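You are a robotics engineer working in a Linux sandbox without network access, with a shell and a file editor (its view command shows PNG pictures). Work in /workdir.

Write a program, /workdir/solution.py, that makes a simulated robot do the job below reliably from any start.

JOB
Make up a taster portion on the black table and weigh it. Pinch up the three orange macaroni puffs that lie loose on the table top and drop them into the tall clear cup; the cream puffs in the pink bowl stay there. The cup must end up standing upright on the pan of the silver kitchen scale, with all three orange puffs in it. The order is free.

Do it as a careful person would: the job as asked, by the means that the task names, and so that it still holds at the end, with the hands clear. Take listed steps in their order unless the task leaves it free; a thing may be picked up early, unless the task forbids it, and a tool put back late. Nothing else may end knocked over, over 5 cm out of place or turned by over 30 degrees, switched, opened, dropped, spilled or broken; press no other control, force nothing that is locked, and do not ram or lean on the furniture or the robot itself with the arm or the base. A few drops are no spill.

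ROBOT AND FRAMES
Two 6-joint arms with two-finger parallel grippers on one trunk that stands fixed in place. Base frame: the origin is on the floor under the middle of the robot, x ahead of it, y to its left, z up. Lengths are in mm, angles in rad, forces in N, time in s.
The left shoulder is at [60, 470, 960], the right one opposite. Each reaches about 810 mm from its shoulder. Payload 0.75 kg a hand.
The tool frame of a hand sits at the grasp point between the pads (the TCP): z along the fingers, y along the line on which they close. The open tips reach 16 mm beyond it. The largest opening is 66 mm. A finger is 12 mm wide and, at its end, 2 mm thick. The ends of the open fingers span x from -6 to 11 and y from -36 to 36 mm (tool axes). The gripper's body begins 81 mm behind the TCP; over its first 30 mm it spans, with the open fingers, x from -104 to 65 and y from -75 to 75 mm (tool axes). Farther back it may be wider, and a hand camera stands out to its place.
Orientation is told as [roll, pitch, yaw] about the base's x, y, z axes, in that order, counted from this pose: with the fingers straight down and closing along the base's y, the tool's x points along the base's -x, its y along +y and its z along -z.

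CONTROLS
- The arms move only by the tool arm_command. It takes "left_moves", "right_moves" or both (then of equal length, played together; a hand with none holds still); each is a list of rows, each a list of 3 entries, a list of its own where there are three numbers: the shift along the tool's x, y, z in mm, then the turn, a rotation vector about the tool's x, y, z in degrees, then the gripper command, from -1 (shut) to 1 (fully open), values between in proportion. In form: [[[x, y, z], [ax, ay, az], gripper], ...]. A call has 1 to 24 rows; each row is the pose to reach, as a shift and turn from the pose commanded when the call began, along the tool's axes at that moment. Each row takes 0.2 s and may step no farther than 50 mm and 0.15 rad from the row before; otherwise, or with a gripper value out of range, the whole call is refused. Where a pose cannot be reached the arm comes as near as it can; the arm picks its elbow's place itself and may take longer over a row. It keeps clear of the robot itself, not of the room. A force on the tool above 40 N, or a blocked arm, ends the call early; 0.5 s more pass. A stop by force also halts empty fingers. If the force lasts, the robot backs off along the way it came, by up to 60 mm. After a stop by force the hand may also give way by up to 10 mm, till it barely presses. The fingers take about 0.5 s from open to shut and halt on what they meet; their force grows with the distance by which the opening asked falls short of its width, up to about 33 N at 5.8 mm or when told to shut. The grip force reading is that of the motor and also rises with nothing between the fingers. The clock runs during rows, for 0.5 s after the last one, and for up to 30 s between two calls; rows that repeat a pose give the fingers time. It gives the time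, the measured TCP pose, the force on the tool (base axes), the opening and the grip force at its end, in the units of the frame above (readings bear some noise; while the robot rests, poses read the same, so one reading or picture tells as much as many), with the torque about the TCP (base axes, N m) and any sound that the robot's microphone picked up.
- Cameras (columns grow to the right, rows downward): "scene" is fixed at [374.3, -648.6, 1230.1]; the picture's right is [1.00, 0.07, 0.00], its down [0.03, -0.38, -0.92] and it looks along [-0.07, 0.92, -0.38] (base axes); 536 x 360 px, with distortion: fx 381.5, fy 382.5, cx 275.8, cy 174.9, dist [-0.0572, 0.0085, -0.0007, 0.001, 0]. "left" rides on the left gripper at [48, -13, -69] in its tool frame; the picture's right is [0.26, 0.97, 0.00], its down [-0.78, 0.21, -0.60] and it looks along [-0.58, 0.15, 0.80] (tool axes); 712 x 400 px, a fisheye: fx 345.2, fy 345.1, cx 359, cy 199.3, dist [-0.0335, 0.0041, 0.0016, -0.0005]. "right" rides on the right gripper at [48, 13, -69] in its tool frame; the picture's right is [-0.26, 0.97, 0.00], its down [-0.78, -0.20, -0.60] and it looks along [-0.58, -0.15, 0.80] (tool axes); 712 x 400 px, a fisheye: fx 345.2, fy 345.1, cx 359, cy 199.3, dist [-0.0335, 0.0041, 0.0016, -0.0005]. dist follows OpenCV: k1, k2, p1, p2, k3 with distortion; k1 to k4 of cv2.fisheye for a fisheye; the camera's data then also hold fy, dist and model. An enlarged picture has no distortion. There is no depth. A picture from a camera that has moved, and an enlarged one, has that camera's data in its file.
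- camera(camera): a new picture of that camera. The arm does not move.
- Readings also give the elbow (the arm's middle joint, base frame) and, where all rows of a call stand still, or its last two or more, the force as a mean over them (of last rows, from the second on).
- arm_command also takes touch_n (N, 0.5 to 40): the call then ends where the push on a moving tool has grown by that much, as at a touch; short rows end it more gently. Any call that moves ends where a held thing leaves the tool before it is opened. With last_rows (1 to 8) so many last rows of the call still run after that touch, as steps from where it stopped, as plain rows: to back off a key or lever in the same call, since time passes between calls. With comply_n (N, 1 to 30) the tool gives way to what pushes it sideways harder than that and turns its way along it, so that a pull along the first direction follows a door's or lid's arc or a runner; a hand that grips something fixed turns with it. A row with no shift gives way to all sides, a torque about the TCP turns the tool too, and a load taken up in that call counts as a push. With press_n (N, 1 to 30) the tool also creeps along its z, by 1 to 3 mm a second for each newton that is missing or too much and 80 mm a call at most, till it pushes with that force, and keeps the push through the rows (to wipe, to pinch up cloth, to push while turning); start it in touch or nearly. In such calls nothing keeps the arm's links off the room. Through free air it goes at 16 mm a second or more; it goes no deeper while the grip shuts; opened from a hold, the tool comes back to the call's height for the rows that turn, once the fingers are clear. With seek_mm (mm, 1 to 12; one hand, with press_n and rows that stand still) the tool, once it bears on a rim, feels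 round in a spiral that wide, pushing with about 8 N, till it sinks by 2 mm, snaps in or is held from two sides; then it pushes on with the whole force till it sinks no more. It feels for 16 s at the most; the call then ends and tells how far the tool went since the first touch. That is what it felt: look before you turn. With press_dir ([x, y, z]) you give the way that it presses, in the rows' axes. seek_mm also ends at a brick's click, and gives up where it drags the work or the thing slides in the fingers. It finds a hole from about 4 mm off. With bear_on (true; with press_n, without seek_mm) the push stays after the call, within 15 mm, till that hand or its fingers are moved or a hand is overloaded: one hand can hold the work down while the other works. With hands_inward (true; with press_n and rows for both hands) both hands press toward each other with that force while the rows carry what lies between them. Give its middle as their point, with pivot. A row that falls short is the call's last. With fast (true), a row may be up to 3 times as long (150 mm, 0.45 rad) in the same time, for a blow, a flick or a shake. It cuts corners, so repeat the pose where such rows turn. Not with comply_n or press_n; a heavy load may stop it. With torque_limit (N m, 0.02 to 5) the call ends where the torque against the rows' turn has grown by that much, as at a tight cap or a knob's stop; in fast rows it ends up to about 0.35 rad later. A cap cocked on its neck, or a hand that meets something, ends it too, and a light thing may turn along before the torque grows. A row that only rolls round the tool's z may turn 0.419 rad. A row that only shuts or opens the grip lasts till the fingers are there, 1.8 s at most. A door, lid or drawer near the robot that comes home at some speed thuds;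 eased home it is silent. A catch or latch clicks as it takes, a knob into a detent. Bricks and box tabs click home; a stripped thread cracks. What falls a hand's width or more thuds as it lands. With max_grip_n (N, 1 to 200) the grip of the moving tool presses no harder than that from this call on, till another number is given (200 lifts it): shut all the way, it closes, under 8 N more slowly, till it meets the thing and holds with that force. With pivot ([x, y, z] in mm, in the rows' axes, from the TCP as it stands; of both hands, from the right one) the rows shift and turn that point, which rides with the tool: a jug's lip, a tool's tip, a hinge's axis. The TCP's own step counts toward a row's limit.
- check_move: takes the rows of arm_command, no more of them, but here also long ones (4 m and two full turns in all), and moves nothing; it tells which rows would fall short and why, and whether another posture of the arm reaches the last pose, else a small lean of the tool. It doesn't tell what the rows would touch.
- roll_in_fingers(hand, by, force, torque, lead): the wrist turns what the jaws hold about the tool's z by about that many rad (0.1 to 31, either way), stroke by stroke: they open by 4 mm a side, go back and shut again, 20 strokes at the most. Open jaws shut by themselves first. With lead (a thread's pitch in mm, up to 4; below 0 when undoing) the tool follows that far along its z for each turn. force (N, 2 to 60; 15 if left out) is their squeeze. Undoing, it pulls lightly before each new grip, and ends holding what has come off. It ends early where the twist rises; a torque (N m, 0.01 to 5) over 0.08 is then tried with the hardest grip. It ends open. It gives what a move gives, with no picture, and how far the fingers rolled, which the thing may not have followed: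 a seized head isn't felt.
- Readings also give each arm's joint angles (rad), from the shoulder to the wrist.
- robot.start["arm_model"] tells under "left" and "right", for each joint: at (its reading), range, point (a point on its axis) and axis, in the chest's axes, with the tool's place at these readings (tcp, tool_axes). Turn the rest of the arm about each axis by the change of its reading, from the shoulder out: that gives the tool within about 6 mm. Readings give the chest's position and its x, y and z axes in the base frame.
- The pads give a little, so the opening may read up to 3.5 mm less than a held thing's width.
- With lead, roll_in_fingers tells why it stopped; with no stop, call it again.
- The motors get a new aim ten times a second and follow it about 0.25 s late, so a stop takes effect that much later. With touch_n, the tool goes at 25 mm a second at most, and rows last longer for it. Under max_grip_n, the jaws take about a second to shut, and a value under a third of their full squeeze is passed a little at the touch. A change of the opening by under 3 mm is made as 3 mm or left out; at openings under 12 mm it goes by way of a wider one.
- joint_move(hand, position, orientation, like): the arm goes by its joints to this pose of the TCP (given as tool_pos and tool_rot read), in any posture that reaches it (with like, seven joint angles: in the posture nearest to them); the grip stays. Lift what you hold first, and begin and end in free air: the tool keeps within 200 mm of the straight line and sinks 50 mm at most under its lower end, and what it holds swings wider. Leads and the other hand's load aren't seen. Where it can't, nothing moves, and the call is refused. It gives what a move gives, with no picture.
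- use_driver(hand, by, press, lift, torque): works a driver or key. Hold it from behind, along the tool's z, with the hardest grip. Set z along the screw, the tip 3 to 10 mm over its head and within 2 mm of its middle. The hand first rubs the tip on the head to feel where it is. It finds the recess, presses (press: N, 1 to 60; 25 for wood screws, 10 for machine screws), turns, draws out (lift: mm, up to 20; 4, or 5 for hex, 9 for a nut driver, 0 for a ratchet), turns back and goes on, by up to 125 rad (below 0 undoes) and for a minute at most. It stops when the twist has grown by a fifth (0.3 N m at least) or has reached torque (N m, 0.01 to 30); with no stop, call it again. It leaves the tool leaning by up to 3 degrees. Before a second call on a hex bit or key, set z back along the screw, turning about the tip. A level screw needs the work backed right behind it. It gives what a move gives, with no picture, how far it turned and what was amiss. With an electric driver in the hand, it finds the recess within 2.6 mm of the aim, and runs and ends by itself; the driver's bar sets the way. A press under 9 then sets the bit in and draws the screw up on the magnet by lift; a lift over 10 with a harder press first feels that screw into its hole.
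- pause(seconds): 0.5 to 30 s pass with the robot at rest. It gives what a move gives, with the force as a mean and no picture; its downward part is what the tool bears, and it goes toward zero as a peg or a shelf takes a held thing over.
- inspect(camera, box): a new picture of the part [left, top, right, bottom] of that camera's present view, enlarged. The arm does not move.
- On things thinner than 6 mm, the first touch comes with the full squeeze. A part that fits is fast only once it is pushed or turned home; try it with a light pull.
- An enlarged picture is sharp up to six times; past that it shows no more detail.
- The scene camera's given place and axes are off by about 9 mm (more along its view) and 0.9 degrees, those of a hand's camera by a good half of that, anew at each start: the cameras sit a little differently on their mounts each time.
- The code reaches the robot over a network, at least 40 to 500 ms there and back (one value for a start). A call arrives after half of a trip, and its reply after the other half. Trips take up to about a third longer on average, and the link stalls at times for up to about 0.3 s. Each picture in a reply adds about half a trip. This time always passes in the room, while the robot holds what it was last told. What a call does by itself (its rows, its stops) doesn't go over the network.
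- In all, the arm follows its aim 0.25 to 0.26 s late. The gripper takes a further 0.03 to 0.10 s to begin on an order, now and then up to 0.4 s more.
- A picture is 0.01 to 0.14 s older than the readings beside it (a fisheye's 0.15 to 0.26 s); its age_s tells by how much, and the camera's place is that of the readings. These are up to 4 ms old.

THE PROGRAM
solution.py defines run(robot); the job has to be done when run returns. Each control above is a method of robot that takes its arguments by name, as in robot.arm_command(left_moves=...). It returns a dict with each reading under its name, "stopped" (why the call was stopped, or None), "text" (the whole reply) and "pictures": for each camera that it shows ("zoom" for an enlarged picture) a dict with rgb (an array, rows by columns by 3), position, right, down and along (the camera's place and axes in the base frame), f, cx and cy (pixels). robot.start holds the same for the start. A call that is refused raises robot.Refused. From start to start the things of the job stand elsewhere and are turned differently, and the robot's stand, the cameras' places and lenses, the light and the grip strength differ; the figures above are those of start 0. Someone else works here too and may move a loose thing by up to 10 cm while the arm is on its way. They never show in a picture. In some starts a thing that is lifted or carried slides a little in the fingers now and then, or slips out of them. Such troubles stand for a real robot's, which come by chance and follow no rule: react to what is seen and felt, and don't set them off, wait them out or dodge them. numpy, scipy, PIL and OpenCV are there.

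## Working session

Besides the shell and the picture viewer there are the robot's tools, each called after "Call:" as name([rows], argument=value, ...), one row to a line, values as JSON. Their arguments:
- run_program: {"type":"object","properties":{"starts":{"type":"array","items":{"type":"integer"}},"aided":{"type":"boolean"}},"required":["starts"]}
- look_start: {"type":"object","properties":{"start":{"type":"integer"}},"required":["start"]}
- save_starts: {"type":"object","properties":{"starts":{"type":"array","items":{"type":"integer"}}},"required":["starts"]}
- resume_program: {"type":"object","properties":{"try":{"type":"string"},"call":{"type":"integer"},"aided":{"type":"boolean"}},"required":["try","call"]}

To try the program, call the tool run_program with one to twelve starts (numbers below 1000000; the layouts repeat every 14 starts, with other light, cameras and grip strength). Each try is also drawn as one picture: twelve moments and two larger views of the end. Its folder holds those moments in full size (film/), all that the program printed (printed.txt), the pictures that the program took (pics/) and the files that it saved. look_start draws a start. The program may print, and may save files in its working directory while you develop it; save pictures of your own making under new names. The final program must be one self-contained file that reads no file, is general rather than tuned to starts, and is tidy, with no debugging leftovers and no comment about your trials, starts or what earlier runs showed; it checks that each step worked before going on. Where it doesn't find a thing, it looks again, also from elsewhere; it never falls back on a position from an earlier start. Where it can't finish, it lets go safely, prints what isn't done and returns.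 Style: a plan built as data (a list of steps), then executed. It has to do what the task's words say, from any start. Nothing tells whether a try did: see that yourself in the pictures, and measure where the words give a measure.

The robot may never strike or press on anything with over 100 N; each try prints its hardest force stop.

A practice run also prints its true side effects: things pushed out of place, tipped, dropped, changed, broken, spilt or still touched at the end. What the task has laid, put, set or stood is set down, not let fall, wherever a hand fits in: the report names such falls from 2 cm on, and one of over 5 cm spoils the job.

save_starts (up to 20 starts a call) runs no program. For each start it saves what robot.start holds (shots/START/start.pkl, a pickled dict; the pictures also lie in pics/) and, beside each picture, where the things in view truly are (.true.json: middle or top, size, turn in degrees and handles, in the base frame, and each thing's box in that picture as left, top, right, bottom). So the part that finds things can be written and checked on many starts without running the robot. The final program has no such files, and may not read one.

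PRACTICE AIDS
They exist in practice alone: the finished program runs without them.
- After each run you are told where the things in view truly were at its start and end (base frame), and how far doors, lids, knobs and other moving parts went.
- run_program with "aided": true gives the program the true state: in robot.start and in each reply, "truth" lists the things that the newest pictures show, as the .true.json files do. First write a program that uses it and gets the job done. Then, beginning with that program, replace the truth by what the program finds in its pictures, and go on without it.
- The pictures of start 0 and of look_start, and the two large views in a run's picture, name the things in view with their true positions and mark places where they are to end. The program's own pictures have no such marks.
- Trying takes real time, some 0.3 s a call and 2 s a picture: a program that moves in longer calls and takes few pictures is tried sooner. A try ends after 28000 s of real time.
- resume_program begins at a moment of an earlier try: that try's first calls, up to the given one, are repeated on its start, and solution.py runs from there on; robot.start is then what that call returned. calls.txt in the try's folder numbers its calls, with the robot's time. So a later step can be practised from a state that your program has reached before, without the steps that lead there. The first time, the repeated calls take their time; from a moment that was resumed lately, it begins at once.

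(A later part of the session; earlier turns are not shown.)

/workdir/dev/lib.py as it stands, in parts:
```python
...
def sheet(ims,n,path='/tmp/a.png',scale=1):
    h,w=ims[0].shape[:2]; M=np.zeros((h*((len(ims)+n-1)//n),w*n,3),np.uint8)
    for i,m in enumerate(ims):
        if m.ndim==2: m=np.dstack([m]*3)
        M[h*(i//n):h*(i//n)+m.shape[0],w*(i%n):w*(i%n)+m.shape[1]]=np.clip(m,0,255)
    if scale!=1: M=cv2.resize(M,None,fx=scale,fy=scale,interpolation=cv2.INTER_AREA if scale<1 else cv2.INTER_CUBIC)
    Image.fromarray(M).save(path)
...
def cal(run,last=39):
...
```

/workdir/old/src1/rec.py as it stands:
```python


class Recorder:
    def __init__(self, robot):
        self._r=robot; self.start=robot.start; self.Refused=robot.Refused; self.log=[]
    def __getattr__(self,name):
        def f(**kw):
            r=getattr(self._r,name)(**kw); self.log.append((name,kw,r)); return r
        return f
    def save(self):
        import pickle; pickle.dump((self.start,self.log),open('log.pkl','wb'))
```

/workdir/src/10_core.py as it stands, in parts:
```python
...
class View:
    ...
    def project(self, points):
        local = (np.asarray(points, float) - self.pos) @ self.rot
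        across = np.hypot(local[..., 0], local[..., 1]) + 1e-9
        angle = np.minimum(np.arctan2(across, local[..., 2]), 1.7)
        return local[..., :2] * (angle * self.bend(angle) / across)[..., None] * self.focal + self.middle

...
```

Call:
run_program(starts=[0,2,6,5,7], aided=true)

```text
start 0: the program ran to its end; ended at 1248 s after 550 calls; force stops 0; side effects: none; picture: runs/013_start0/film.png
truly, at the start (base frame, mm): macaroni puff middle [376.0, -105.0, 728.0], turned 100.0 degrees; clear cup middle [537.0, 96.0, 795.0], turned 55.0 degrees; macaroni puff middle [408.0, -52.0, 728.0], turned -98.0 degrees; macaroni puff middle [339.0, -35.0, 728.0], turned -12.0 degrees; kitchen scale pan top [380.0, 148.0, 738.0], turned 0.0 degrees; kitchen scale middle [380.0, 130.0, 729.0], turned 0.0 degrees; clear tub middle [344.0, 308.0, 752.0], turned -89.0 degrees; kitchen scale tare button middle [435.0, 44.0, 739.0], slid to -0.0 (shut 0.0, open 2.0); zip bag middle [340.0, 308.0, 725.0]; zip bag middle [314.0, 302.0, 725.0]; zip bag middle [294.0, 314.0, 724.0]; zip bag middle [295.0, 318.0, 726.0]; zip bag middle [345.0, 320.0, 727.0]; zip bag middle [382.0, 323.0, 725.0]; zip bag middle [390.0, 325.0, 724.0]; box front flap middle [612.0, 401.0, 927.0], turned to -0.0 degrees (shut 0.0, open 170.0)
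truly, at the end (base frame, mm): macaroni puff middle [371.0, 153.0, 750.0], turned -12.0 degrees; clear cup middle [385.0, 146.0, 813.0], turned 57.0 degrees; macaroni puff middle [387.0, 158.0, 749.0], turned -165.0 degrees; macaroni puff middle [352.0, 110.0, 746.0], turned -24.0 degrees; kitchen scale pan top [380.0, 148.0, 738.0], turned 0.0 degrees; clear tub middle [344.0, 308.0, 752.0], turned -89.0 degrees; zip bag middle [295.0, 318.0, 726.0]; zip bag middle [314.0, 302.0, 725.0]; zip bag middle [294.0, 314.0, 724.0]; zip bag middle [340.0, 308.0, 725.0]; zip bag middle [345.0, 320.0, 727.0]; zip bag middle [382.0, 323.0, 725.0]; zip bag middle [390.0, 325.0, 724.0]; kitchen scale middle [380.0, 130.0, 729.0], turned 0.0 degrees; macaroni puff middle [318.0, 439.0, 731.0], turned -70.0 degrees; macaroni puff middle [302.0, 447.0, 731.0], turned -65.0 degrees
truly, parts that move: kitchen scale tare button slides from 0 (shut) to 2 (open) mm: -0 at the start, -0 to -0 on the way, -0 at the end; box front flap turns from 0 (shut) to 170 (open) degrees: -0 at the start, -0 to -0 on the way, -0 at the end; fan rotor turns from 0 (shut) to 360 (open) degrees: -0 at the start, -0 to -0 on the way, -0 at the end; fan head turns from 0 (shut) to 60 (open) degrees: 42 at the start, 42 to 42 on the way, 42 at the end; fan switch slides from 0 (shut) to 14 (open) mm: 0 at the start, 0 to 0 on the way, 0 at the end
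mode ('lay', (-30, -40, 12), 0, 44)
pinch the cup's rim: the cup is not where it was
drop puff 2 into the cup: the puff has slipped out of the fingers
pinch up puff 3: the puff is not where it was
pinch up puff 3: the puff is not where it was
pinch up puff 3: the puff is not where it was
pinch up puff 3: the puff is not where it was
pinch up puff 3: the puff is not where it was
pinch up puff 3: the puff is not where it was
pinch up puff 3: the puff is not where it was
pinch up puff 3: the puff is not where it was
Not done: find puff 3; pinch up puff 3; drop puff 3 into the cup; withdraw and check the result

start 2: the program ran to its end; ended at 1056 s after 502 calls; force stops 0; side effects: none; picture: runs/013_start2/film.png
truly, at the start (base frame, mm): macaroni puff middle [302.0, -120.0, 728.0], turned 147.0 degrees; clear cup middle [598.0, 115.0, 795.0], turned -88.0 degrees; macaroni puff middle [336.0, -163.0, 728.0], turned 11.0 degrees; macaroni puff middle [447.0, -182.0, 728.0], turned -177.0 degrees; kitchen scale pan top [380.0, 98.0, 738.0], turned 0.0 degrees; kitchen scale middle [380.0, 80.0, 729.0], turned 0.0 degrees; clear tub middle [344.0, 258.0, 752.0], turned -89.0 degrees; zip bag middle [314.0, 252.0, 725.0]; kitchen scale tare button middle [435.0, -6.0, 739.0], slid to -0.0 (shut 0.0, open 2.0); zip bag middle [340.0, 258.0, 725.0]; zip bag middle [294.0, 264.0, 724.0]; zip bag middle [295.0, 268.0, 726.0]; fan rotor middle [577.0, -141.0, 825.0], turned to -0.0 degrees (shut 0.0, open 360.0); fan head middle [579.0, -143.0, 822.0], turned to 42.0 degrees (shut 0.0, open 60.0); zip bag middle [345.0, 270.0, 727.0]; zip bag middle [382.0, 273.0, 725.0]
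truly, at the end (base frame, mm): macaroni puff middle [438.0, 79.0, 745.0], turned -44.0 degrees; clear cup middle [374.0, 86.0, 813.0], turned -125.0 degrees; macaroni puff middle [388.0, 82.0, 749.0], turned -54.0 degrees; macaroni puff middle [371.0, 71.0, 749.0], turned -56.0 degrees; kitchen scale pan top [380.0, 98.0, 738.0], turned 0.0 degrees; clear tub middle [344.0, 258.0, 752.0], turned -89.0 degrees; zip bag middle [295.0, 268.0, 726.0]; zip bag middle [294.0, 264.0, 724.0]; zip bag middle [314.0, 252.0, 725.0]; zip bag middle [340.0, 258.0, 725.0]; zip bag middle [345.0, 270.0, 727.0]; zip bag middle [382.0, 273.0, 725.0]; zip bag middle [390.0, 275.0, 724.0]; macaroni puff middle [318.0, 389.0, 731.0], turned -70.0 degrees; macaroni puff middle [302.0, 397.0, 731.0], turned -65.0 degrees; macaroni puff middle [290.0, 408.0, 731.0], turned -28.0 degrees
truly, parts that move: kitchen scale tare button slides from 0 (shut) to 2 (open) mm: -0 at the start, -0 to -0 on the way, -0 at the end; fan rotor turns from 0 (shut) to 360 (open) degrees: -0 at the start, -0 to -0 on the way, -0 at the end; fan head turns from 0 (shut) to 60 (open) degrees: 42 at the start, 42 to 42 on the way, 42 at the end; box front flap turns from 0 (shut) to 170 (open) degrees: -0 at the start, -0 to -0 on the way, -0 at the end; box back flap turns from 0 (shut) to 170 (open) degrees: -0 at the start, -0 to -0 on the way, -0 at the end; fan switch slides from 0 (shut) to 14 (open) mm: 0 at the start, 0 to 0 on the way, 0 at the end
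mode ('puff', (20, -45, 130), 0, 44)
drop puff 2 into the cup: the puff has slipped out of the fingers
pinch up puff 3: the puff is not where it was
pinch up puff 3: the puff is not where it was
pinch up puff 3: the puff is not where it was
pinch up puff 3: the puff is not where it was
pinch up puff 3: the puff is not where it was
pinch up puff 3: the puff is not where it was
pinch up puff 3: the puff is not where it was
pinch up puff 3: the puff is not where it was
Not done: find puff 3; pinch up puff 3; drop puff 3 into the cup; withdraw and check the result

start 6: the program ran to its end; ended at 308 s after 166 calls; force stops 0; side effects: none; picture: runs/013_start6/film.png
truly, at the start (base frame, mm): macaroni puff middle [335.0, -168.0, 728.0], turned 9.0 degrees; clear cup middle [528.0, 55.0, 795.0], turned 0.0 degrees; macaroni puff middle [289.0, -124.0, 728.0], turned 8.0 degrees; macaroni puff middle [323.0, -70.0, 728.0], turned 157.0 degrees; kitchen scale pan top [380.0, 98.0, 738.0], turned 0.0 degrees; fan rotor middle [577.0, -141.0, 825.0], turned to -0.0 degrees (shut 0.0, open 360.0); fan head middle [579.0, -143.0, 822.0], turned to 42.0 degrees (shut 0.0, open 60.0); kitchen scale tare button middle [435.0, -6.0, 739.0], slid to -0.0 (shut 0.0, open 2.0); kitchen scale middle [380.0, 80.0, 729.0], turned 0.0 degrees; clear tub middle [344.0, 258.0, 752.0], turned -89.0 degrees; zip bag middle [314.0, 252.0, 725.0]; zip bag middle [295.0, 268.0, 726.0]; zip bag middle [294.0, 264.0, 724.0]; zip bag middle [340.0, 258.0, 725.0]; desk fan middle [607.0, -171.0, 777.0], turned -136.0 degrees; zip bag middle [345.0, 270.0, 727.0]
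truly, at the end (base frame, mm): macaroni puff middle [390.0, 84.0, 749.0], turned -91.0 degrees; clear cup middle [383.0, 97.0, 813.0], turned 4.0 degrees; macaroni puff middle [373.0, 106.0, 749.0], turned 126.0 degrees; macaroni puff middle [388.0, 99.0, 750.0], turned 134.0 degrees; kitchen scale pan top [380.0, 98.0, 738.0], turned 0.0 degrees; clear tub middle [344.0, 258.0, 752.0], turned -89.0 degrees; zip bag middle [295.0, 268.0, 726.0]; zip bag middle [294.0, 264.0, 724.0]; zip bag middle [314.0, 252.0, 725.0]; zip bag middle [340.0, 258.0, 725.0]; zip bag middle [345.0, 270.0, 727.0]; zip bag middle [382.0, 273.0, 725.0]; zip bag middle [390.0, 275.0, 724.0]; macaroni puff middle [318.0, 389.0, 731.0], turned -70.0 degrees; macaroni puff middle [302.0, 397.0, 731.0], turned -65.0 degrees; macaroni puff middle [290.0, 408.0, 731.0], turned -28.0 degrees
truly, parts that move: fan rotor turns from 0 (shut) to 360 (open) degrees: -0 at the start, -0 to -0 on the way, -0 at the end; fan head turns from 0 (shut) to 60 (open) degrees: 42 at the start, 42 to 42 on the way, 42 at the end; kitchen scale tare button slides from 0 (shut) to 2 (open) mm: -0 at the start, -0 to -0 on the way, -0 at the end; box front flap turns from 0 (shut) to 170 (open) degrees: -0 at the start, -0 to -0 on the way, -0 at the end; box back flap turns from 0 (shut) to 170 (open) degrees: -0 at the start, -0 to -0 on the way, -0 at the end; fan switch slides from 0 (shut) to 14 (open) mm: 0 at the start, 0 to 0 on the way, 0 at the end
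mode ('cup', 5)
stand the cup on the pan: the cup has slipped out of the fingers
put the cup back: the cup has slipped out of the fingers
Done: the cup stands on the pan with the three orange puffs in it.

start 5: the program ran to its end; ended at 308 s after 180 calls; force stops 0; side effects: none; picture: runs/013_start5/film.png
truly, at the start (base frame, mm): macaroni puff middle [456.0, -38.0, 728.0], turned -139.0 degrees; clear cup middle [573.0, 118.0, 795.0], turned 132.0 degrees; macaroni puff middle [365.0, -16.0, 728.0], turned -7.0 degrees; macaroni puff middle [407.0, -108.0, 728.0], turned -87.0 degrees; kitchen scale pan top [380.0, 148.0, 738.0], turned 0.0 degrees; kitchen scale middle [380.0, 130.0, 729.0], turned 0.0 degrees; clear tub middle [345.0, 308.0, 752.0], turned -89.0 degrees; kitchen scale tare button middle [435.0, 44.0, 739.0], slid to -0.0 (shut 0.0, open 2.0); zip bag middle [314.0, 302.0, 725.0]; zip bag middle [340.0, 308.0, 725.0]; zip bag middle [294.0, 314.0, 724.0]; zip bag middle [295.0, 318.0, 726.0]; zip bag middle [345.0, 319.0, 727.0]; zip bag middle [383.0, 323.0, 725.0]; zip bag middle [390.0, 325.0, 724.0]; box front flap middle [612.0, 401.0, 927.0], turned to -0.0 degrees (shut 0.0, open 170.0)
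truly, at the end (base frame, mm): macaroni puff middle [387.0, 153.0, 749.0], turned -54.0 degrees; clear cup middle [379.0, 148.0, 813.0], turned 130.0 degrees; macaroni puff middle [409.0, 125.0, 745.0], turned 158.0 degrees; macaroni puff middle [363.0, 145.0, 749.0], turned -167.0 degrees; kitchen scale pan top [380.0, 148.0, 738.0], turned 0.0 degrees; clear tub middle [345.0, 308.0, 752.0], turned -89.0 degrees; zip bag middle [295.0, 318.0, 726.0]; zip bag middle [314.0, 302.0, 725.0]; zip bag middle [294.0, 314.0, 724.0]; zip bag middle [340.0, 308.0, 725.0]; zip bag middle [345.0, 319.0, 727.0]; zip bag middle [383.0, 323.0, 725.0]; zip bag middle [390.0, 325.0, 724.0]; kitchen scale middle [380.0, 130.0, 729.0], turned 0.0 degrees; macaroni puff middle [318.0, 439.0, 731.0], turned -70.0 degrees; macaroni puff middle [302.0, 447.0, 731.0], turned -65.0 degrees
truly, parts that move: kitchen scale tare button slides from 0 (shut) to 2 (open) mm: -0 at the start, -0 to -0 on the way, -0 at the end; box front flap turns from 0 (shut) to 170 (open) degrees: -0 at the start, -0 to -0 on the way, -0 at the end; fan rotor turns from 0 (shut) to 360 (open) degrees: -0 at the start, -0 to -0 on the way, -0 at the end; fan head turns from 0 (shut) to 60 (open) degrees: 42 at the start, 42 to 42 on the way, 42 at the end; fan switch slides from 0 (shut) to 14 (open) mm: 0 at the start, 0 to 0 on the way, 0 at the end
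mode ('puff', (0, -70, 90), 0, 30)
drop puff 2 into the cup: the puff has slipped out of the fingers
Done: the cup stands on the pan with the three orange puffs in it.

start 7: the program ran to its end; ended at 458 s after 228 calls; force stops 0; side effects: none; picture: runs/013_start7/film.png
truly, at the start (base frame, mm): macaroni puff middle [412.0, -122.0, 728.0], turned 83.0 degrees; clear cup middle [546.0, 87.0, 795.0], turned 79.0 degrees; macaroni puff middle [380.0, -192.0, 728.0], turned 176.0 degrees; macaroni puff middle [387.0, -58.0, 728.0], turned -15.0 degrees; kitchen scale pan top [380.0, 98.0, 738.0], turned 0.0 degrees; kitchen scale middle [380.0, 80.0, 729.0], turned 0.0 degrees; kitchen scale tare button middle [435.0, -6.0, 739.0], slid to -0.0 (shut 0.0, open 2.0); fan rotor middle [577.0, -141.0, 825.0], turned to -0.0 degrees (shut 0.0, open 360.0); fan head middle [579.0, -143.0, 822.0], turned to 42.0 degrees (shut 0.0, open 60.0); clear tub middle [344.0, 258.0, 752.0], turned -89.0 degrees; zip bag middle [314.0, 252.0, 725.0]; zip bag middle [340.0, 258.0, 725.0]; zip bag middle [294.0, 264.0, 724.0]; zip bag middle [295.0, 268.0, 726.0]; zip bag middle [345.0, 270.0, 727.0]; zip bag middle [382.0, 273.0, 725.0]
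truly, at the end (base frame, mm): macaroni puff middle [382.0, 83.0, 750.0], turned 178.0 degrees; clear cup middle [379.0, 99.0, 813.0], turned 83.0 degrees; macaroni puff middle [393.0, 93.0, 749.0], turned -43.0 degrees; macaroni puff middle [379.0, 115.0, 750.0], turned -157.0 degrees; kitchen scale pan top [380.0, 98.0, 738.0], turned 0.0 degrees; clear tub middle [344.0, 258.0, 752.0], turned -89.0 degrees; zip bag middle [295.0, 268.0, 726.0]; zip bag middle [294.0, 264.0, 724.0]; zip bag middle [314.0, 252.0, 725.0]; zip bag middle [340.0, 258.0, 725.0]; zip bag middle [345.0, 270.0, 727.0]; zip bag middle [382.0, 273.0, 725.0]; zip bag middle [390.0, 275.0, 724.0]; macaroni puff middle [318.0, 389.0, 731.0], turned -70.0 degrees; macaroni puff middle [302.0, 397.0, 731.0], turned -65.0 degrees; macaroni puff middle [290.0, 408.0, 731.0], turned -28.0 degrees
truly, parts that move: kitchen scale tare button slides from 0 (shut) to 2 (open) mm: -0 at the start, -0 to -0 on the way, -0 at the end; fan rotor turns from 0 (shut) to 360 (open) degrees: -0 at the start, -0 to -0 on the way, -0 at the end; fan head turns from 0 (shut) to 60 (open) degrees: 42 at the start, 42 to 42 on the way, 42 at the end; box front flap turns from 0 (shut) to 170 (open) degrees: -0 at the start, -0 to -0 on the way, -0 at the end; fan switch slides from 0 (shut) to 14 (open) mm: 0 at the start, 0 to 0 on the way, 0 at the end
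mode ('pair', (0, -17, 3), 30, 10)
pinch the cup's rim: the cup is not where it was
drop puff 2 into the cup: the puff has slipped out of the fingers
Done: the cup stands on the pan with the three orange puffs in it.
```

```bash
cd /workdir; for s in 0 7; do grep -B5 -A3 -m1 FAILED runs/013_start$s/notes.txt | cut -c1-130; echo; done; grep -A14 -m1 FAILED runs/013_start5/notes.txt | cut -c1-130; tail -8 runs/013_start5/notes.txt | cut -c1-130; for s in 0 2; do grep -B4 -m1 'FAILED pinch up' runs/013_start$s/notes.txt | cut -c1-130; done
```

```text
37 == find the cup 77.4
37 cup Cup([534.4 100.  720.5] t0.0) 0.52 (((537.0 96.0 795.0) 0)) 16
37 == pinch the cup's rim 77.4
40 cup Cup([535.7 100.5 719.7] t0.0) 0.4 (((537.0 96.0 795.0) 0)) 1
42 cup None 0.04 (((555.0 44.0 795.0) 0)) 1
42 !! FAILED pinch the cup's rim (None None)
42 == free the left hand 102.7
43 == free the right hand 105.6
43 == rest the left hand 105.6

37 == find the cup 77.1
37 cup Cup([550.   89.2 717.1] t0.0) 0.53 (((546.0 87.0 795.0) 0)) 16
37 == pinch the cup's rim 77.1
40 cup Cup([549.9  89.5 717.3] t0.0) 0.48 (((546.0 87.0 795.0) 0)) 1
42 cup None 0.02 (((513.0 -16.0 797.0) 4)) 1
42 !! FAILED pinch the cup's rim (None None)
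42 == free the left hand 102.2
43 == free the right hand 105.1
43 == rest the left hand 105.1

115 !! FAILED drop puff 2 into the cup (None None)
115 == free the left hand 187.8
115 == free the right hand 187.8
117 grip right (30) 30.0 0.0 [371.6 138.1 910.4] [ 1.11  0.78  1.05 -0.02  0.49  0.03]
118 == rest the left hand 192.1
118 == rest the right hand 192.1
119 == find puff 2 196.6
155 puffs ([450.1 -41.3 730.1] [404.8 123.2 747. ] [368.1 152.5 748.7])
156 cup Cup([374.9 144.4 738.2] t0.0) 0.45 (((379.0 148.0 813.0) 0)) 1
157 count 2
157 == pinch up puff 3 277.0
159 near [449.1 -42.1 730.1] [-0.99 -0.74  0.  ]
161 near [449.  -42.  730.1] [-0.16  0.11  0.  ]
164 grip right (0 4.0) 13.7 6.5 [449.2 -41.9 740.9] [ 0.88  0.88  1.31 -0.18  0.58  0.44]
165 == drop puff 3 into the cup 292.2
172 grip right (30) 29.8 0.1 [373.2 138.7 911.5] [ 1.11  0.79  1.04 -0.02  0.49  0.04]
174 cup Cup([375.1 144.3 738.1] t0.0) 0.44 (((379.0 148.0 813.0) 0)) 1
175 count 3
175 == withdraw and check the result 302.1
178 scale [375.  126.  739.6] 90 0.94
178 cup Cup([375.1 144.3 738. ] t0.0) 0.43 (((379.0 148.0 813.0) 0)) 2
179 cup Cup([375.1 144.3 738.2] t0.0) 0.46 (((379.0 148.0 813.0) 0)) 1
180 count 3
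211 cup Cup([378.6 147.5 738.1] t0.0) 0.44 (((380.0 144.0 813.0) 0)) 1
212 count 2
212 == pinch up puff 3 432.8
214 near None None
214 !! FAILED pinch up puff 3 (None None)
177 cup Cup([371.5  97.9 740.3] t0.0) 0.49 (((374.0 94.0 813.0) 0)) 1
178 count 2
178 == pinch up puff 3 326.1
180 near None None
180 !! FAILED pinch up puff 3 (None None)
```

```bash
cd /workdir/dev && cat > d17.py <<'EOF'
from lib import *
ims=[]
for run,call,p in (('013_start0',214,None),('013_start2',180,None)):
    st,log,arms,views=cal(run); v=[v for v in views if v.call==call][0]
    L=open(f'/workdir/runs/{run}/notes.txt').read().splitlines(); l=[l for l in L if l.split()[1]=='puffs'][1]; print(l, v.tcp, v.tool[:,2])
    im=v.rgb.copy()
    import re
    for m in re.findall(r'\[(.*?)\]',l):
        q=np.array([float(x) for x in m.split()]); c=v.project(q); cv2.circle(im,tuple(int(x) for x in c),22,(0,255,0),1)
        if abs(c[0]-356)<356 and 0<c[1]<400: print(q,c,v.rgb[int(c[1])-2:int(c[1])+3,int(c[0])-2:int(c[0])+3].mean((0,1)))
    ims.append(im)
st,log,arms,views=cal('013_start5'); z=log[179][2]['pictures']['zoom']['rgb']; ims.append(cv2.resize(z,None,fx=400/z.shape[0],fy=400/z.shape[0])[:,:712])
sheet(ims,3,scale=0.75)
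EOF
python3 d17.py
```

```text
192 puffs ([407.  -47.9 727.8] [350.1 113.9 746. ]) [346.14 109.8  825.22] [ 0.47  0.54 -0.69]
158 puffs ([ 446.6 -177.2  730.3] [435.1  84.2 748. ] [370.   85.6 750.8]) [436.51  77.46 826.13] [-0.13  0.7  -0.7 ]
```

View /tmp/a.png

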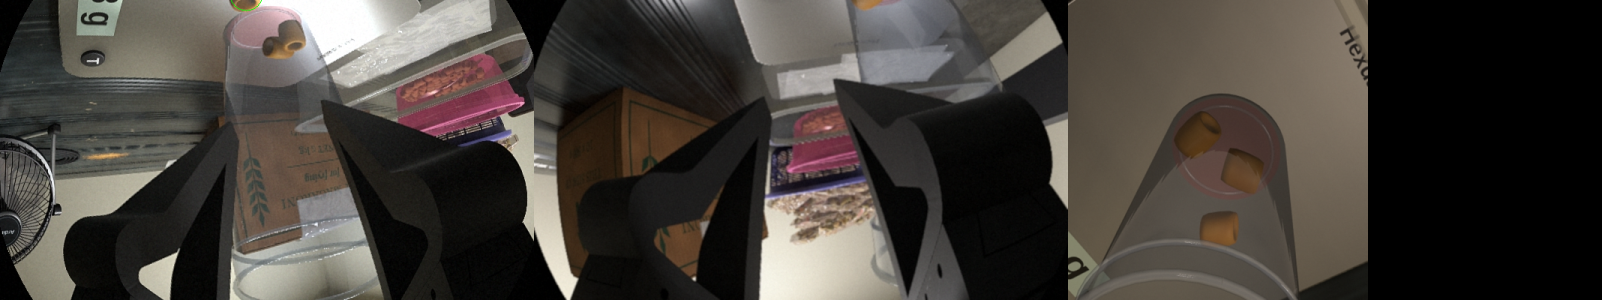

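```bash
cd /workdir && cat build.sh && wc -l src/*.py && cat src/40_job.py
```

```text
#!/bin/bash
cd /workdir
if [ "$1" = final ]; then cat src/[0-9]*.py > solution.py; else cat src/[0-9]*.py src/rec.py $1 > solution.py; fi
python3 -m py_compile solution.py && wc -l solution.py
  394 src/10_core.py
   12 src/15_things.py
  103 src/20_calib.py
  344 src/30_see.py
  545 src/40_job.py
   33 src/fault.py
   50 src/rec.py
 1481 total


# ---------------------------------------------------------------- choosing poses

Grip = namedtuple("Grip", "opening force widths point")     # point: where the thing is held, in tool axes
PUFF_GRIP = Grip(36.0, 4.0, (10.0, 22.0), np.array([3.3, 0.0, 11.5]))
CUP_GRIP = Grip(45.0, 6.0, (1.2, 10.0), np.array([3.3, 0.0, 3.0]))
TOOL = np.zeros(3), np.eye(3)      # the tool's pose in its own axes
CRUISE = 230.0          # the height over the table at which the hands travel
CARRY = 36.0            # the height over the table at which the cup's foot travels
# The left hand's places for looking round: x, y, z, yaw, tilt, bank. The right hand's are their mirror image.
SURVEY = np.array([(300, 130, 1040, 0, 0, 0), (250, 60, 1000, 35, -5, -15), (300, 30, 1000, -25, 25, 0),
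                   (380, -20, 1000, -65, 35, 0), (390, 160, 1000, -105, 5, -15), (370, 180, 1000, -150, 15, -20),
                   (330, 220, 1000, -50, -18, 0), (260, 230, 1080, -10, 10, 25)], float)
DETOURS = np.array([(0, 0, 0, 0, 0, 0), (30, 40, 0, 15, 0, 0), (50, 10, 20, -20, 10, 0), (10, 70, 10, 0, -5, 0)], float)


def cheapest(options, burden):
    """Of (cost, option) pairs the option with the least cost and burden, and that sum; None if all are too much."""
    best = None, np.inf
    for cost, option in sorted(options, key=lambda entry: entry[0]):
        if cost >= best[1]:
            break
        best = min(best, (option, cost + burden(*option)), key=lambda entry: entry[1])
    return best


def shell(centres, radii):
    """Points on the surface of these balls."""
    directions = unit([d for d in product((-1, 0, 1), repeat=3) if any(d)])
    return (np.reshape(centres, (-1, 1, 3)) + np.reshape(radii, (-1, 1, 1)) * directions).reshape(-1, 3)


def puff_pose(middle, yaw, tilt):
    """The tool pose that has a puff's middle here."""
    rot = attitude(yaw, tilt)
    return middle - rot @ PUFF_GRIP.point, rot


def rim_pose(cup, spoke, side, lean):
    """The tool pose that pinches the cup's wall at this spoke, leaning along the rim toward this side."""
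    spoke = unit(spoke - (spoke @ cup.axis) * cup.axis)
    rim = cup.top + CUP_TOP_RADIUS * spoke
    down, ahead = unit(cup.foot + CUP_FOOT_RADIUS * spoke - rim), side * np.cross(cup.axis, spoke)
    sine, cosine = np.sin(np.radians(lean)), np.cos(np.radians(lean))
    x, z = sine * down - cosine * ahead, cosine * down + sine * ahead
    rot = np.c_[x, np.cross(z, x), z]
    return rim + 11 * down - rot @ CUP_GRIP.point, rot


def rim_approach(cup, *grasp):
    """The poses by which the hand comes to the rim: well above it, just off it and on it."""
    pose = rim_pose(cup, *grasp)
    near = shifted(pose, 40 * cup.axis)
    return shifted(near, 30 * UP - 20 * pose[1][:, 2]), near, pose


def carried(pose, cup, foot, spin):
    """The tool pose that has the held cup upright at foot, turned by spin (degrees) about the vertical."""
    swing = turn(np.radians(spin) * UP) @ turn(np.radians(cup.tilt) * unit(np.cross(cup.axis, UP)))
    return foot + swing @ (pose[0] - cup.foot), swing @ pose[1]


class Space:
    """Points of whatever a hand has to keep clear of, over a floor."""

    def __init__(self, points, floor):
        self.tree, self.floor = cKDTree(points[points[:, 2] > floor + 4]), floor

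    def crowding(self, centres, radii):
        """0 if these balls have ample room, 1 if one of them touches something. Fingertips may near the floor."""
        gap = self.tree.query(centres, distance_upper_bound=100)[0] - radii
        gap = np.minimum(gap, np.where(radii > 20, centres[:, 2] - self.floor - radii, np.inf))
        return max(0.0, (1 - gap / (4 + 0.6 * np.minimum(radii, 35))).max())

    def burden(self, arm, opening, *poses):
        """What the arm's strain and the want of room cost at these poses."""
        total = 0.0
        for pose in poses:
            q = arm.posture(*pose)
            crowding = np.inf if q is None else self.crowding(*arm.balls(q, opening))
            if crowding >= 1:
                return np.inf
            total += 20 * arm.strain(q) ** 2 + 50 * crowding ** 2
        return total


# ---------------------------------------------------------------- the job

class Job:
    """What is known of the table, and the actions that the plan is made of."""

    def __init__(self, robot):
        link = Link(robot)
        self.arms = {hand: Arm(link, hand) for hand in HANDS}
        self.calibration = Calibration(self.arms)
        for hand, arm in self.arms.items():
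            self.calibration.add(View(arm, robot.start["pictures"][hand]))
        front = product(range(60, 181, 10), range(-560, 561, 10), (-115, -135, -155))
        self.trunk = np.array(robot.start["chest position"]) + np.array(list(front))
        self.table = self.scale = self.cup = None
        self.tops = self.clutter = None      # points seen well above the table, and the columns below them
        self.puffs = []              # the loose ones
        self.views = []              # the last look round, till something may have moved
        self.rounds = 0
        self.cup_arm = self.puff_arm = None
        self.cup_origin = self.puff_origin = None
        self.cup_in_hand = None      # in tool axes
        self.cup_aside = np.zeros(3)         # how far off the pan's middle the cup is to stand, to clear a puff
        self.pinched = self.in_cup = 0
        self.checked = False

    # ------------------------------------------------------------ moving about

    def other(self, arm):
        return next(a for a in self.arms.values() if a is not arm)

    def free_arms(self):
        return [arm for arm in self.arms.values() if arm is not self.puff_arm]

    def space(self, without=None, beside=None, floor=None):
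        """Everything known but the thing to be taken; with beside, that arm as well."""
        parts = [self.trunk, self.clutter] + [shell(puff, PUFF_RADIUS) for puff in self.puffs if puff is not without]
        if self.scale is not None:
            top = self.scale.patch(*[np.arange(-half, half + 1, 5) for half in SCALE_HALF_SIZE])
            parts += [top, top - SCALE_HEIGHT / 2 * UP]
        if self.cup is not None and self.cup is not without:
            parts.append(self.cup.wall())
        if beside is not None:
            parts.append(shell(*beside.balls(beside.joints() + beside.offset, beside.opening)))
        return Space(np.concatenate(parts), self.table if floor is None else floor)

    def travel(self, arm, pose, low=False):
        """Go to this pose over whatever is in the way; with low, climb only as late as there is room."""
        start, goal = arm.joints() + arm.offset, arm.posture(*pose)
        if goal is None:
            raise Trouble(f"the {arm.hand} arm cannot reach {np.round(pose[0])}")
        if np.abs(goal - start).max() < 0.04:
            return
        if self.table is None:
            return arm.follow(arm.divided([start, goal], 28))
        space = self.space(beside=self.other(arm))

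        def path(late, higher):
            over = [arm.raised(q, self.table + CRUISE + higher) for q in (start + late * (goal - start), goal)]
            return arm.divided([start, *over, goal], 28)

        def burden(*route):
            return sum(10 * space.crowding(*arm.balls(q, arm.opening)) ** 2 + 5 * max(arm.strain(q) - 0.8, 0)
                       for q in path(*route))

        routes = product((0.6, 0.3, 0.0) if low else (0.0,), (0, 40, 90))
        route, _ = cheapest([(higher / 20 - late, (late, higher)) for late, higher in routes], burden)
        arm.follow(path(*route))

    def rest(self, arm):
        """Hold the hand high on its own side, with its camera on the pan once that is known."""
        target = arm.shoulder + [400, -150 * arm.side, -200] if self.scale is None else self.scale.pan + 50 * UP
        out = level(target - arm.shoulder)
        if arm is not self.puff_arm:
            arm.opening = FULL_OPENING
        self.travel(arm, aimed(arm.shoulder + 130 * unit(out) + 0.22 * out + 160 * UP, target))

    # ------------------------------------------------------------ looking

    def look_round(self):
        """Take pictures from many sides with each free hand, every time from other places."""
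        places = SURVEY + DETOURS[self.rounds % len(DETOURS)]
        self.rounds += 1
        views = []
        for arm in self.free_arms():
            self.rest(self.other(arm))
            for x, y, z, yaw, tilt, bank in places:
                pose = np.array([x, arm.side * y, z]), attitude(arm.side * yaw, tilt, arm.side * bank)
                if arm.posture(*pose) is not None:
                    self.travel(arm, pose)
                    views.append(arm.look())
            self.rest(arm)
        self.views = views

    def survey(self):
        self.look_round()
        for view in self.views:
            self.calibration.add(view)
        if self.calibration.fit() < 500:
            raise Trouble("the pictures have too little in common to calibrate the arms")
        self.table, self.tops = map_table(self.calibration.views)
        self.fill_clutter()

    def fill_clutter(self):
        """Take everything below a point that was seen over the table to be solid."""
        cells = np.unique(np.round(self.tops / 8), axis=0) * 8
        columns = (cells[:, None] - np.arange(0, 300, 8)[:, None] * UP).reshape(-1, 3)
        self.clutter = np.unique(columns[columns[:, 2] > self.table], axis=0)

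    def recent_views(self):
        if not self.views:
            self.look_round()
        return self.views

    def seek_scale(self):
        self.scale = find_scale(self.recent_views(), self.table)
        if self.scale is None:
            raise Trouble("the scale is not to be seen")

    def seek_cup(self):
        self.cup = find_cup(self.recent_views(), self.table)
        if self.cup is None:
            raise Trouble("the cup is not to be seen")
        self.tops = self.tops[~self.cup.encloses(self.tops, 14)]
        self.fill_clutter()

    def seek_puffs(self):
        puffs = find_puffs(self.recent_views(), self.table, self.scale)
        self.puffs = [puff for puff in puffs if not self.cup.encloses(puff, 3)]
        if self.pinched > self.in_cup + (self.puff_arm is not None) and self.cup_on_pan():
            self.count_puffs(PUFF_COUNT - len(self.puffs))
        if not self.puffs and self.in_cup < PUFF_COUNT:
            raise Trouble("no loose puff is to be seen")

    def sight_scale(self, views):
        if scale_score(views, self.scale) < SCALE_SURE:
            self.scale = None
            raise Trouble("the scale is not where it was")

    def sight_cup(self, views):
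        """Make sure that the cup stands where it is thought to, and refine that place."""
        nudges = [0 * UP] + [8 * toward(yaw) for yaw in range(0, 360, 90)]
        self.cup = best_cup(views, [Cup(self.cup.foot + nudge) for nudge in nudges], keep_axis=True)
        if self.cup is None:
            raise Trouble("the cup is not where it was")

    def sight_puff(self, arm, place):
        place = puff_near(arm.look(), place)
        if place is None:
            raise Trouble("the puff is not where it was")
        return place

    def count_puffs(self, expected):
        """Count the puffs in the cup; while there seem to be fewer than expected, look again from nearer."""
        arm = min(self.free_arms(), key=lambda a: np.linalg.norm(a.shoulder - self.cup.foot))
        yaw = heading(self.cup.foot - arm.shoulder)
        nearer = [aimed(self.cup.foot + 330 * UP - off * toward(yaw + aside), self.cup.foot)
                  for off, aside in ((70, 0), (150, 50), (150, -50))]
        seen = 0
        for pose in [None] + [pose for pose in nearer if arm.posture(*pose) is not None]:
            if pose is None:
                self.rest(arm)
            else:
                self.rest(self.other(arm))
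                self.travel(arm, pose)
            view = arm.look()
            self.sight_cup([view])
            outline = view.project(facing_patch(view, self.cup.foot + 10 * UP, 45, 45)).reshape(-1, 2)
            box = np.clip([outline.min(0), outline.max(0)], 0, view.rgb.shape[1::-1]).round().astype(int)
            seen = max(seen, puffs_in(arm.look(box.ravel().tolist()), self.cup))
            if seen >= expected:
                break
        self.in_cup = min(seen, self.pinched - (self.puff_arm is not None), PUFF_COUNT)
        self.rest(arm)

    # ------------------------------------------------------------ the cup

    def cup_goal(self):
        return self.scale.pan + self.cup_aside

    def cup_on_pan(self):
        if self.cup is None or self.scale is None or self.cup_arm is not None:
            return False
        off = self.cup.foot - self.cup_goal()
        return np.linalg.norm(off[:2]) < 16 and abs(off[2]) < 8

    def cup_route(self, goal):
        """Places for the cup's foot on a low way to above the goal, round whatever is near."""
        start, end = (level(place) + (self.table + CARRY) * UP for place in (self.cup.foot, goal))
        space = Space(np.r_[self.trunk, self.clutter], self.table)
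        heights, radii = np.array([30, 70, 105, 135]), np.array([29.0, 34, 38, 42])

        def route(aside, step):
            bend = (start + end) / 2 + aside * unit(np.cross(UP, end - start))
            return [start] + [place for a, b in ((start, bend), (bend, end))
                              for place in np.linspace(a, b, 2 + int(np.linalg.norm(b - a) / step))[1:]]

        def burden(aside):
            return 50 * np.mean([space.crowding(foot + heights[:, None] * UP, radii) ** 2 for foot in route(aside, 15)])

        (aside,), _ = cheapest([(abs(aside) / 20, (aside,)) for aside in range(-80, 81, 20)], burden)
        return route(aside, 90)

    def choose_spin(self, arm, pose, route, goal, space):
        """By how much to turn the held cup on its way so that the arm is at ease, and what that costs."""
        def burden(spin):
            end = carried(pose, self.cup, goal, spin)
            half_way = carried(pose, self.cup, route[len(route) // 2], spin / 2)
            return space.burden(arm, CUP_GRIP.opening, end, shifted(end, 50 * UP), half_way)

        return cheapest([(abs(spin) / 20, (spin,)) for spin in range(-90, 91, 15)], burden)

    def pinch_cup(self):
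        cup, goal = self.cup, self.cup_goal()
        space, route = self.space(without=cup), self.cup_route(goal)

        def cost(arm, *grasp):
            pos, rot = rim_pose(cup, *grasp)
            aside = angle_between(level(rot[:, 2] - rot[:, 0]), level(pos - arm.shoulder))
            return np.linalg.norm(pos - arm.shoulder) / 30 + angle_between(rot[:, 2], -UP) / 6 + aside / 15

        def burden(arm, *grasp):
            poses = rim_approach(cup, *grasp)
            total = space.burden(arm, CUP_GRIP.opening, *poses, carried(poses[-1], cup, route[0], 0))
            return total if total == np.inf else total + self.choose_spin(arm, poses[-1], route, goal, space)[1]

        options = product(self.free_arms(), cup.spokes(24), (-1, 1), (0, 10, 20, 30, 38, 45))
        choice, _ = cheapest([(cost(*option), option) for option in options], burden)
        if choice is None:
            raise Trouble("no hand can get at the cup")
        arm, *grasp = choice
        self.rest(self.other(arm))
        arm.opening = CUP_GRIP.opening
        self.travel(arm, rim_approach(cup, *grasp)[0])
        for stage in (1, 2):
            self.sight_cup([arm.look()])
            arm.move(rim_approach(self.cup, *grasp)[stage], step=10, within=2.5)
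        arm.grip(0, CUP_GRIP.force)
        if not arm.holds(CUP_GRIP.widths):
            self.cup = None
            raise Trouble("the fingers missed the cup's rim")
        self.cup_arm, self.cup_origin = arm, self.cup.foot
        self.cup_in_hand = self.cup.moved(arm.pose(), TOOL)

    def track_cup(self):
        """See how the cup hangs in the fingers, in which it may have turned or slid."""
        arm = self.cup_arm
        if not arm.holds(CUP_GRIP.widths):
            raise Trouble("the cup has slipped out of the fingers")
        pose, views = arm.pose(), [arm.look(), self.other(arm).look()]
        cup = self.cup_in_hand.moved(TOOL, pose)
        pads = np.array([pose[1][:, 1], np.cross(cup.axis, pose[1][:, 1])])
        swings = np.radians([(angle, 0) for angle in range(-35, 36, 7)] + [(0, -6), (0, 6)]) @ pads
        guesses = [cup.moved(pose, (pose[0] - slide * cup.axis, turn(swing) @ pose[1]))
                   for slide, swing in product((0, 8), swings)]
        to_beat = max(cup_score(views, cup) + 0.03, 0.6 * CUP_SURE)
        self.cup = best_cup(views, guesses, keep_axis=False, to_beat=to_beat) or cup
        self.cup_in_hand = self.cup.moved(pose, TOOL)

    def carry_cup(self, goal):
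        """Lift the cup and take it to above the goal, setting it upright again after each stretch."""
        arm = self.cup_arm
        self.track_cup()
        route = self.cup_route(goal)
        spin, _ = self.choose_spin(arm, arm.pose(), route, goal, self.space(without=self.cup))
        if spin is None:
            raise Trouble("the cup cannot be carried there as it is held")
        arm.move(shifted(arm.pose(), 15 * UP), step=8)
        for index, foot in enumerate(route):
            self.track_cup()
            arm.move(carried(arm.pose(), self.cup, foot, spin[0] / (len(route) - 1) if index else 0), step=11)

    def release_cup(self, goal):
        """Lower the cup till it stands at the goal, let it go and draw the fingers out of it."""
        arm = self.cup_arm
        for height, within in ((7.0, 3), (0.5, None)):
            self.track_cup()
            arm.move(carried(arm.pose(), self.cup, goal + height * UP, 0), step=4, within=within)
        arm.grip(30)
        self.cup_arm, self.cup = None, Cup(goal)
        arm.move(shifted(arm.pose(), 50 * UP), step=10)
        self.sight_cup([arm.look(), self.other(arm).look()])

    def stand_cup(self):
        arm = self.cup_arm
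        self.carry_cup(self.cup_goal())
        self.sight_scale([arm.look(), self.other(arm).look()])
        self.release_cup(self.cup_goal())
        if not self.cup_on_pan():
            raise Trouble("the cup does not stand on the pan")

    # ------------------------------------------------------------ the puffs

    def choose_drop(self, arm):
        """The pose from which this arm lets a puff fall into the cup, and what it costs."""
        space, yaw = self.space(), heading(self.cup.top - arm.shoulder)
        options = [(abs(aside) / 10 + tilt / 10 + short / 3,
                    puff_pose(self.cup.top + 17 * UP - short * toward(yaw), yaw + aside, tilt))
                   for aside, tilt, short in product(range(-30, 31, 15), range(20, 71, 5), (0, 8, 16))]
        return cheapest(options, lambda *pose: space.burden(arm, 30, pose, shifted(pose, 30 * UP)))

    def choose_pinch(self):
        """The arm, the loose puff, the hand's yaw and tilt and its opening that leave most room; or None."""
        spaces = [self.space(without=puff, floor=puff[2] - PUFF_RADIUS) for puff in self.puffs]
        options = []
        for arm in self.arms.values():
            drop_cost = self.choose_drop(arm)[1]
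            for (index, puff), aside, tilt, narrower in product(enumerate(self.puffs), range(-120, 121, 15),
                                                                (-35, -20, -10, 0, 10, 20, 28, 35, 42, 46), (0, 8)):
                cost = np.linalg.norm(puff - arm.shoulder) / 15 + abs(aside) / 10 + abs(tilt - 15) / 5 + narrower / 2
                options.append((cost + drop_cost / 2, (arm, index, heading(puff - arm.shoulder) + aside, tilt,
                                                       PUFF_GRIP.opening - narrower)))

        def burden(arm, index, yaw, tilt, opening):
            pose = puff_pose(self.puffs[index], yaw, tilt)
            return spaces[index].burden(arm, opening, pose, shifted(pose, 70 * UP))

        return cheapest(options, burden)[0]

    def pinch_puff(self):
        choice = self.choose_pinch()
        if choice is None:
            away = min((level(self.scale.pan - puff) for puff in self.puffs), key=np.linalg.norm)
            if np.linalg.norm(away) < 3 * CUP_TOP_RADIUS:
                self.cup_aside = (PAN_RADIUS - CUP_FOOT_RADIUS - 12) * unit(away)
            raise Trouble("no hand can get at a loose puff")
        arm, index, yaw, tilt, opening = choice
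        puff, self.views = self.puffs.pop(index), []
        self.rest(self.other(arm))
        arm.opening = opening
        self.travel(arm, puff_pose(puff + 70 * UP, yaw, tilt))
        puff = self.sight_puff(arm, puff)
        arm.move(puff_pose(puff + 26 * UP, yaw, tilt))
        close = self.sight_puff(arm, puff)
        if np.linalg.norm(close - puff) > 4:
            puff = close
            arm.move(puff_pose(puff + 20 * UP, yaw, tilt))
        arm.move(puff_pose(puff, yaw, tilt), step=8, within=2.2)
        arm.grip(0, PUFF_GRIP.force)
        if not arm.holds(PUFF_GRIP.widths):
            raise Trouble("the fingers missed the puff")
        self.puff_arm, self.puff_origin = arm, arm.pose()
        self.pinched += 1
        arm.move(shifted(arm.pose(), 45 * UP))
        self.feel_puff()

    def feel_puff(self):
        if not self.puff_arm.holds(PUFF_GRIP.widths):
            raise Trouble("the puff has slipped out of the fingers")

    def drop_puff(self):
        arm, watcher = self.puff_arm, self.other(self.puff_arm)
        self.rest(watcher)
        if best_cup([watcher.look()], [self.cup], keep_axis=True) is None:     # the hand may be hiding it
            self.rest(arm)
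            self.sight_cup([watcher.look(), arm.look()])
        pose, _ = self.choose_drop(arm)
        if pose is None:
            raise Trouble("the hand cannot get over the cup")
        top = self.cup.top
        self.travel(arm, shifted(pose, 30 * UP), low=True)
        self.sight_cup([watcher.look(), arm.look()])
        arm.move(shifted(pose, self.cup.top - top), step=10, within=7)
        self.feel_puff()
        arm.grip(30)
        self.puff_arm = None
        arm.move(shifted(arm.pose(), 30 * UP))
        expected = self.in_cup + 1
        self.count_puffs(expected)
        if self.in_cup < expected:
            raise Trouble("the puff does not show in the cup")

    # ------------------------------------------------------------ ending

    def withdraw(self):
        """Take both hands away and look at the result once more."""
        for arm in self.arms.values():
            self.rest(arm)
        views = [arm.look() for arm in self.arms.values()]
        self.sight_scale(views)
        self.sight_cup(views)
        self.count_puffs(PUFF_COUNT)
        self.checked = self.cup_on_pan() and self.in_cup == PUFF_COUNT

    def recover(self):
        """After a step has failed: stand a held cup down, back off and forget what may have moved."""
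        self.views, self.puffs = [], []
        if self.puff_arm is not None and not self.puff_arm.holds(PUFF_GRIP.widths):
            self.puff_arm = None
        if self.cup_arm is not None and not attempt("put the cup back", self.put_cup_back):
            attempt("lower the cup", self.lower_cup)
        for arm in self.arms.values():
            attempt(f"free the {arm.hand} hand", partial(self.free_hand, arm))
        for arm in self.arms.values():
            attempt(f"rest the {arm.hand} hand", partial(self.rest, arm))

    def put_cup_back(self):
        self.carry_cup(self.cup_origin)
        self.release_cup(self.cup_origin)

    def lower_cup(self):
        """Give the cup up; if it is still held, first lower it onto what is below it."""
        arm, self.cup_arm, self.cup = self.cup_arm, None, None
        if arm is not None and arm.holds(CUP_GRIP.widths):
            foot = self.cup_in_hand.moved(TOOL, arm.pose()).foot
            floor = self.scale.middle[2] if self.scale is not None and self.scale.covers(foot) else self.table
            arm.move(shifted(arm.pose(), (floor + 3 - foot[2]) * UP), step=4)

    def free_hand(self, arm):
        """Open the fingers unless they hold a puff, and lift them straight out of whatever they are in."""
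        if arm.opening == 0 and arm is not self.puff_arm:
            arm.grip(30)
        if self.table is not None and arm.pose()[0][2] < self.table + CRUISE - 40:
            arm.move(shifted(arm.pose(), 45 * UP), step=10)

    def put_puff_back(self):
        arm = self.puff_arm
        if arm is not None:
            self.travel(arm, shifted(self.puff_origin, 45 * UP))
            arm.move(shifted(self.puff_origin, UP), step=8)
            arm.grip(30)
            self.puff_arm = None


# ---------------------------------------------------------------- the plan

Step = namedtuple("Step", "name act done")
TRIES = 8


def make_plan(job):
    def taken():
        return job.in_cup + (job.puff_arm is not None)

    plan = [Step("look over the table", job.survey, lambda: job.table is not None),
            Step("find the scale", job.seek_scale, lambda: job.scale is not None),
            Step("find the cup", job.seek_cup, lambda: job.cup is not None),
            Step("pinch the cup's rim", job.pinch_cup, lambda: job.cup_arm is not None or job.cup_on_pan()),
            Step("stand the cup on the pan", job.stand_cup, job.cup_on_pan)]
    for n in range(1, PUFF_COUNT + 1):
        plan += [Step(f"find puff {n}", job.seek_puffs, lambda n=n: bool(job.puffs) or taken() >= n),
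                 Step(f"pinch up puff {n}", job.pinch_puff, lambda n=n: taken() >= n),
                 Step(f"drop puff {n} into the cup", job.drop_puff, lambda n=n: job.in_cup >= n)]
    return plan + [Step("withdraw and check the result", job.withdraw, lambda: job.checked)]


def run(robot):
    job = Job(robot)
    plan, tries = make_plan(job), Counter()
    while (step := next((step for step in plan if not step.done()), None)) and tries[step.name] < TRIES:
        tries[step.name] += 1
        if not attempt(step.name, step.act):
            job.recover()
    if step is None:
        print("Done: the cup stands on the pan with the three orange puffs in it.")
        return
    attempt("put the puff down", job.put_puff_back)
    job.recover()
    print("Not done: " + "; ".join(step.name for step in plan if not step.done()))
```

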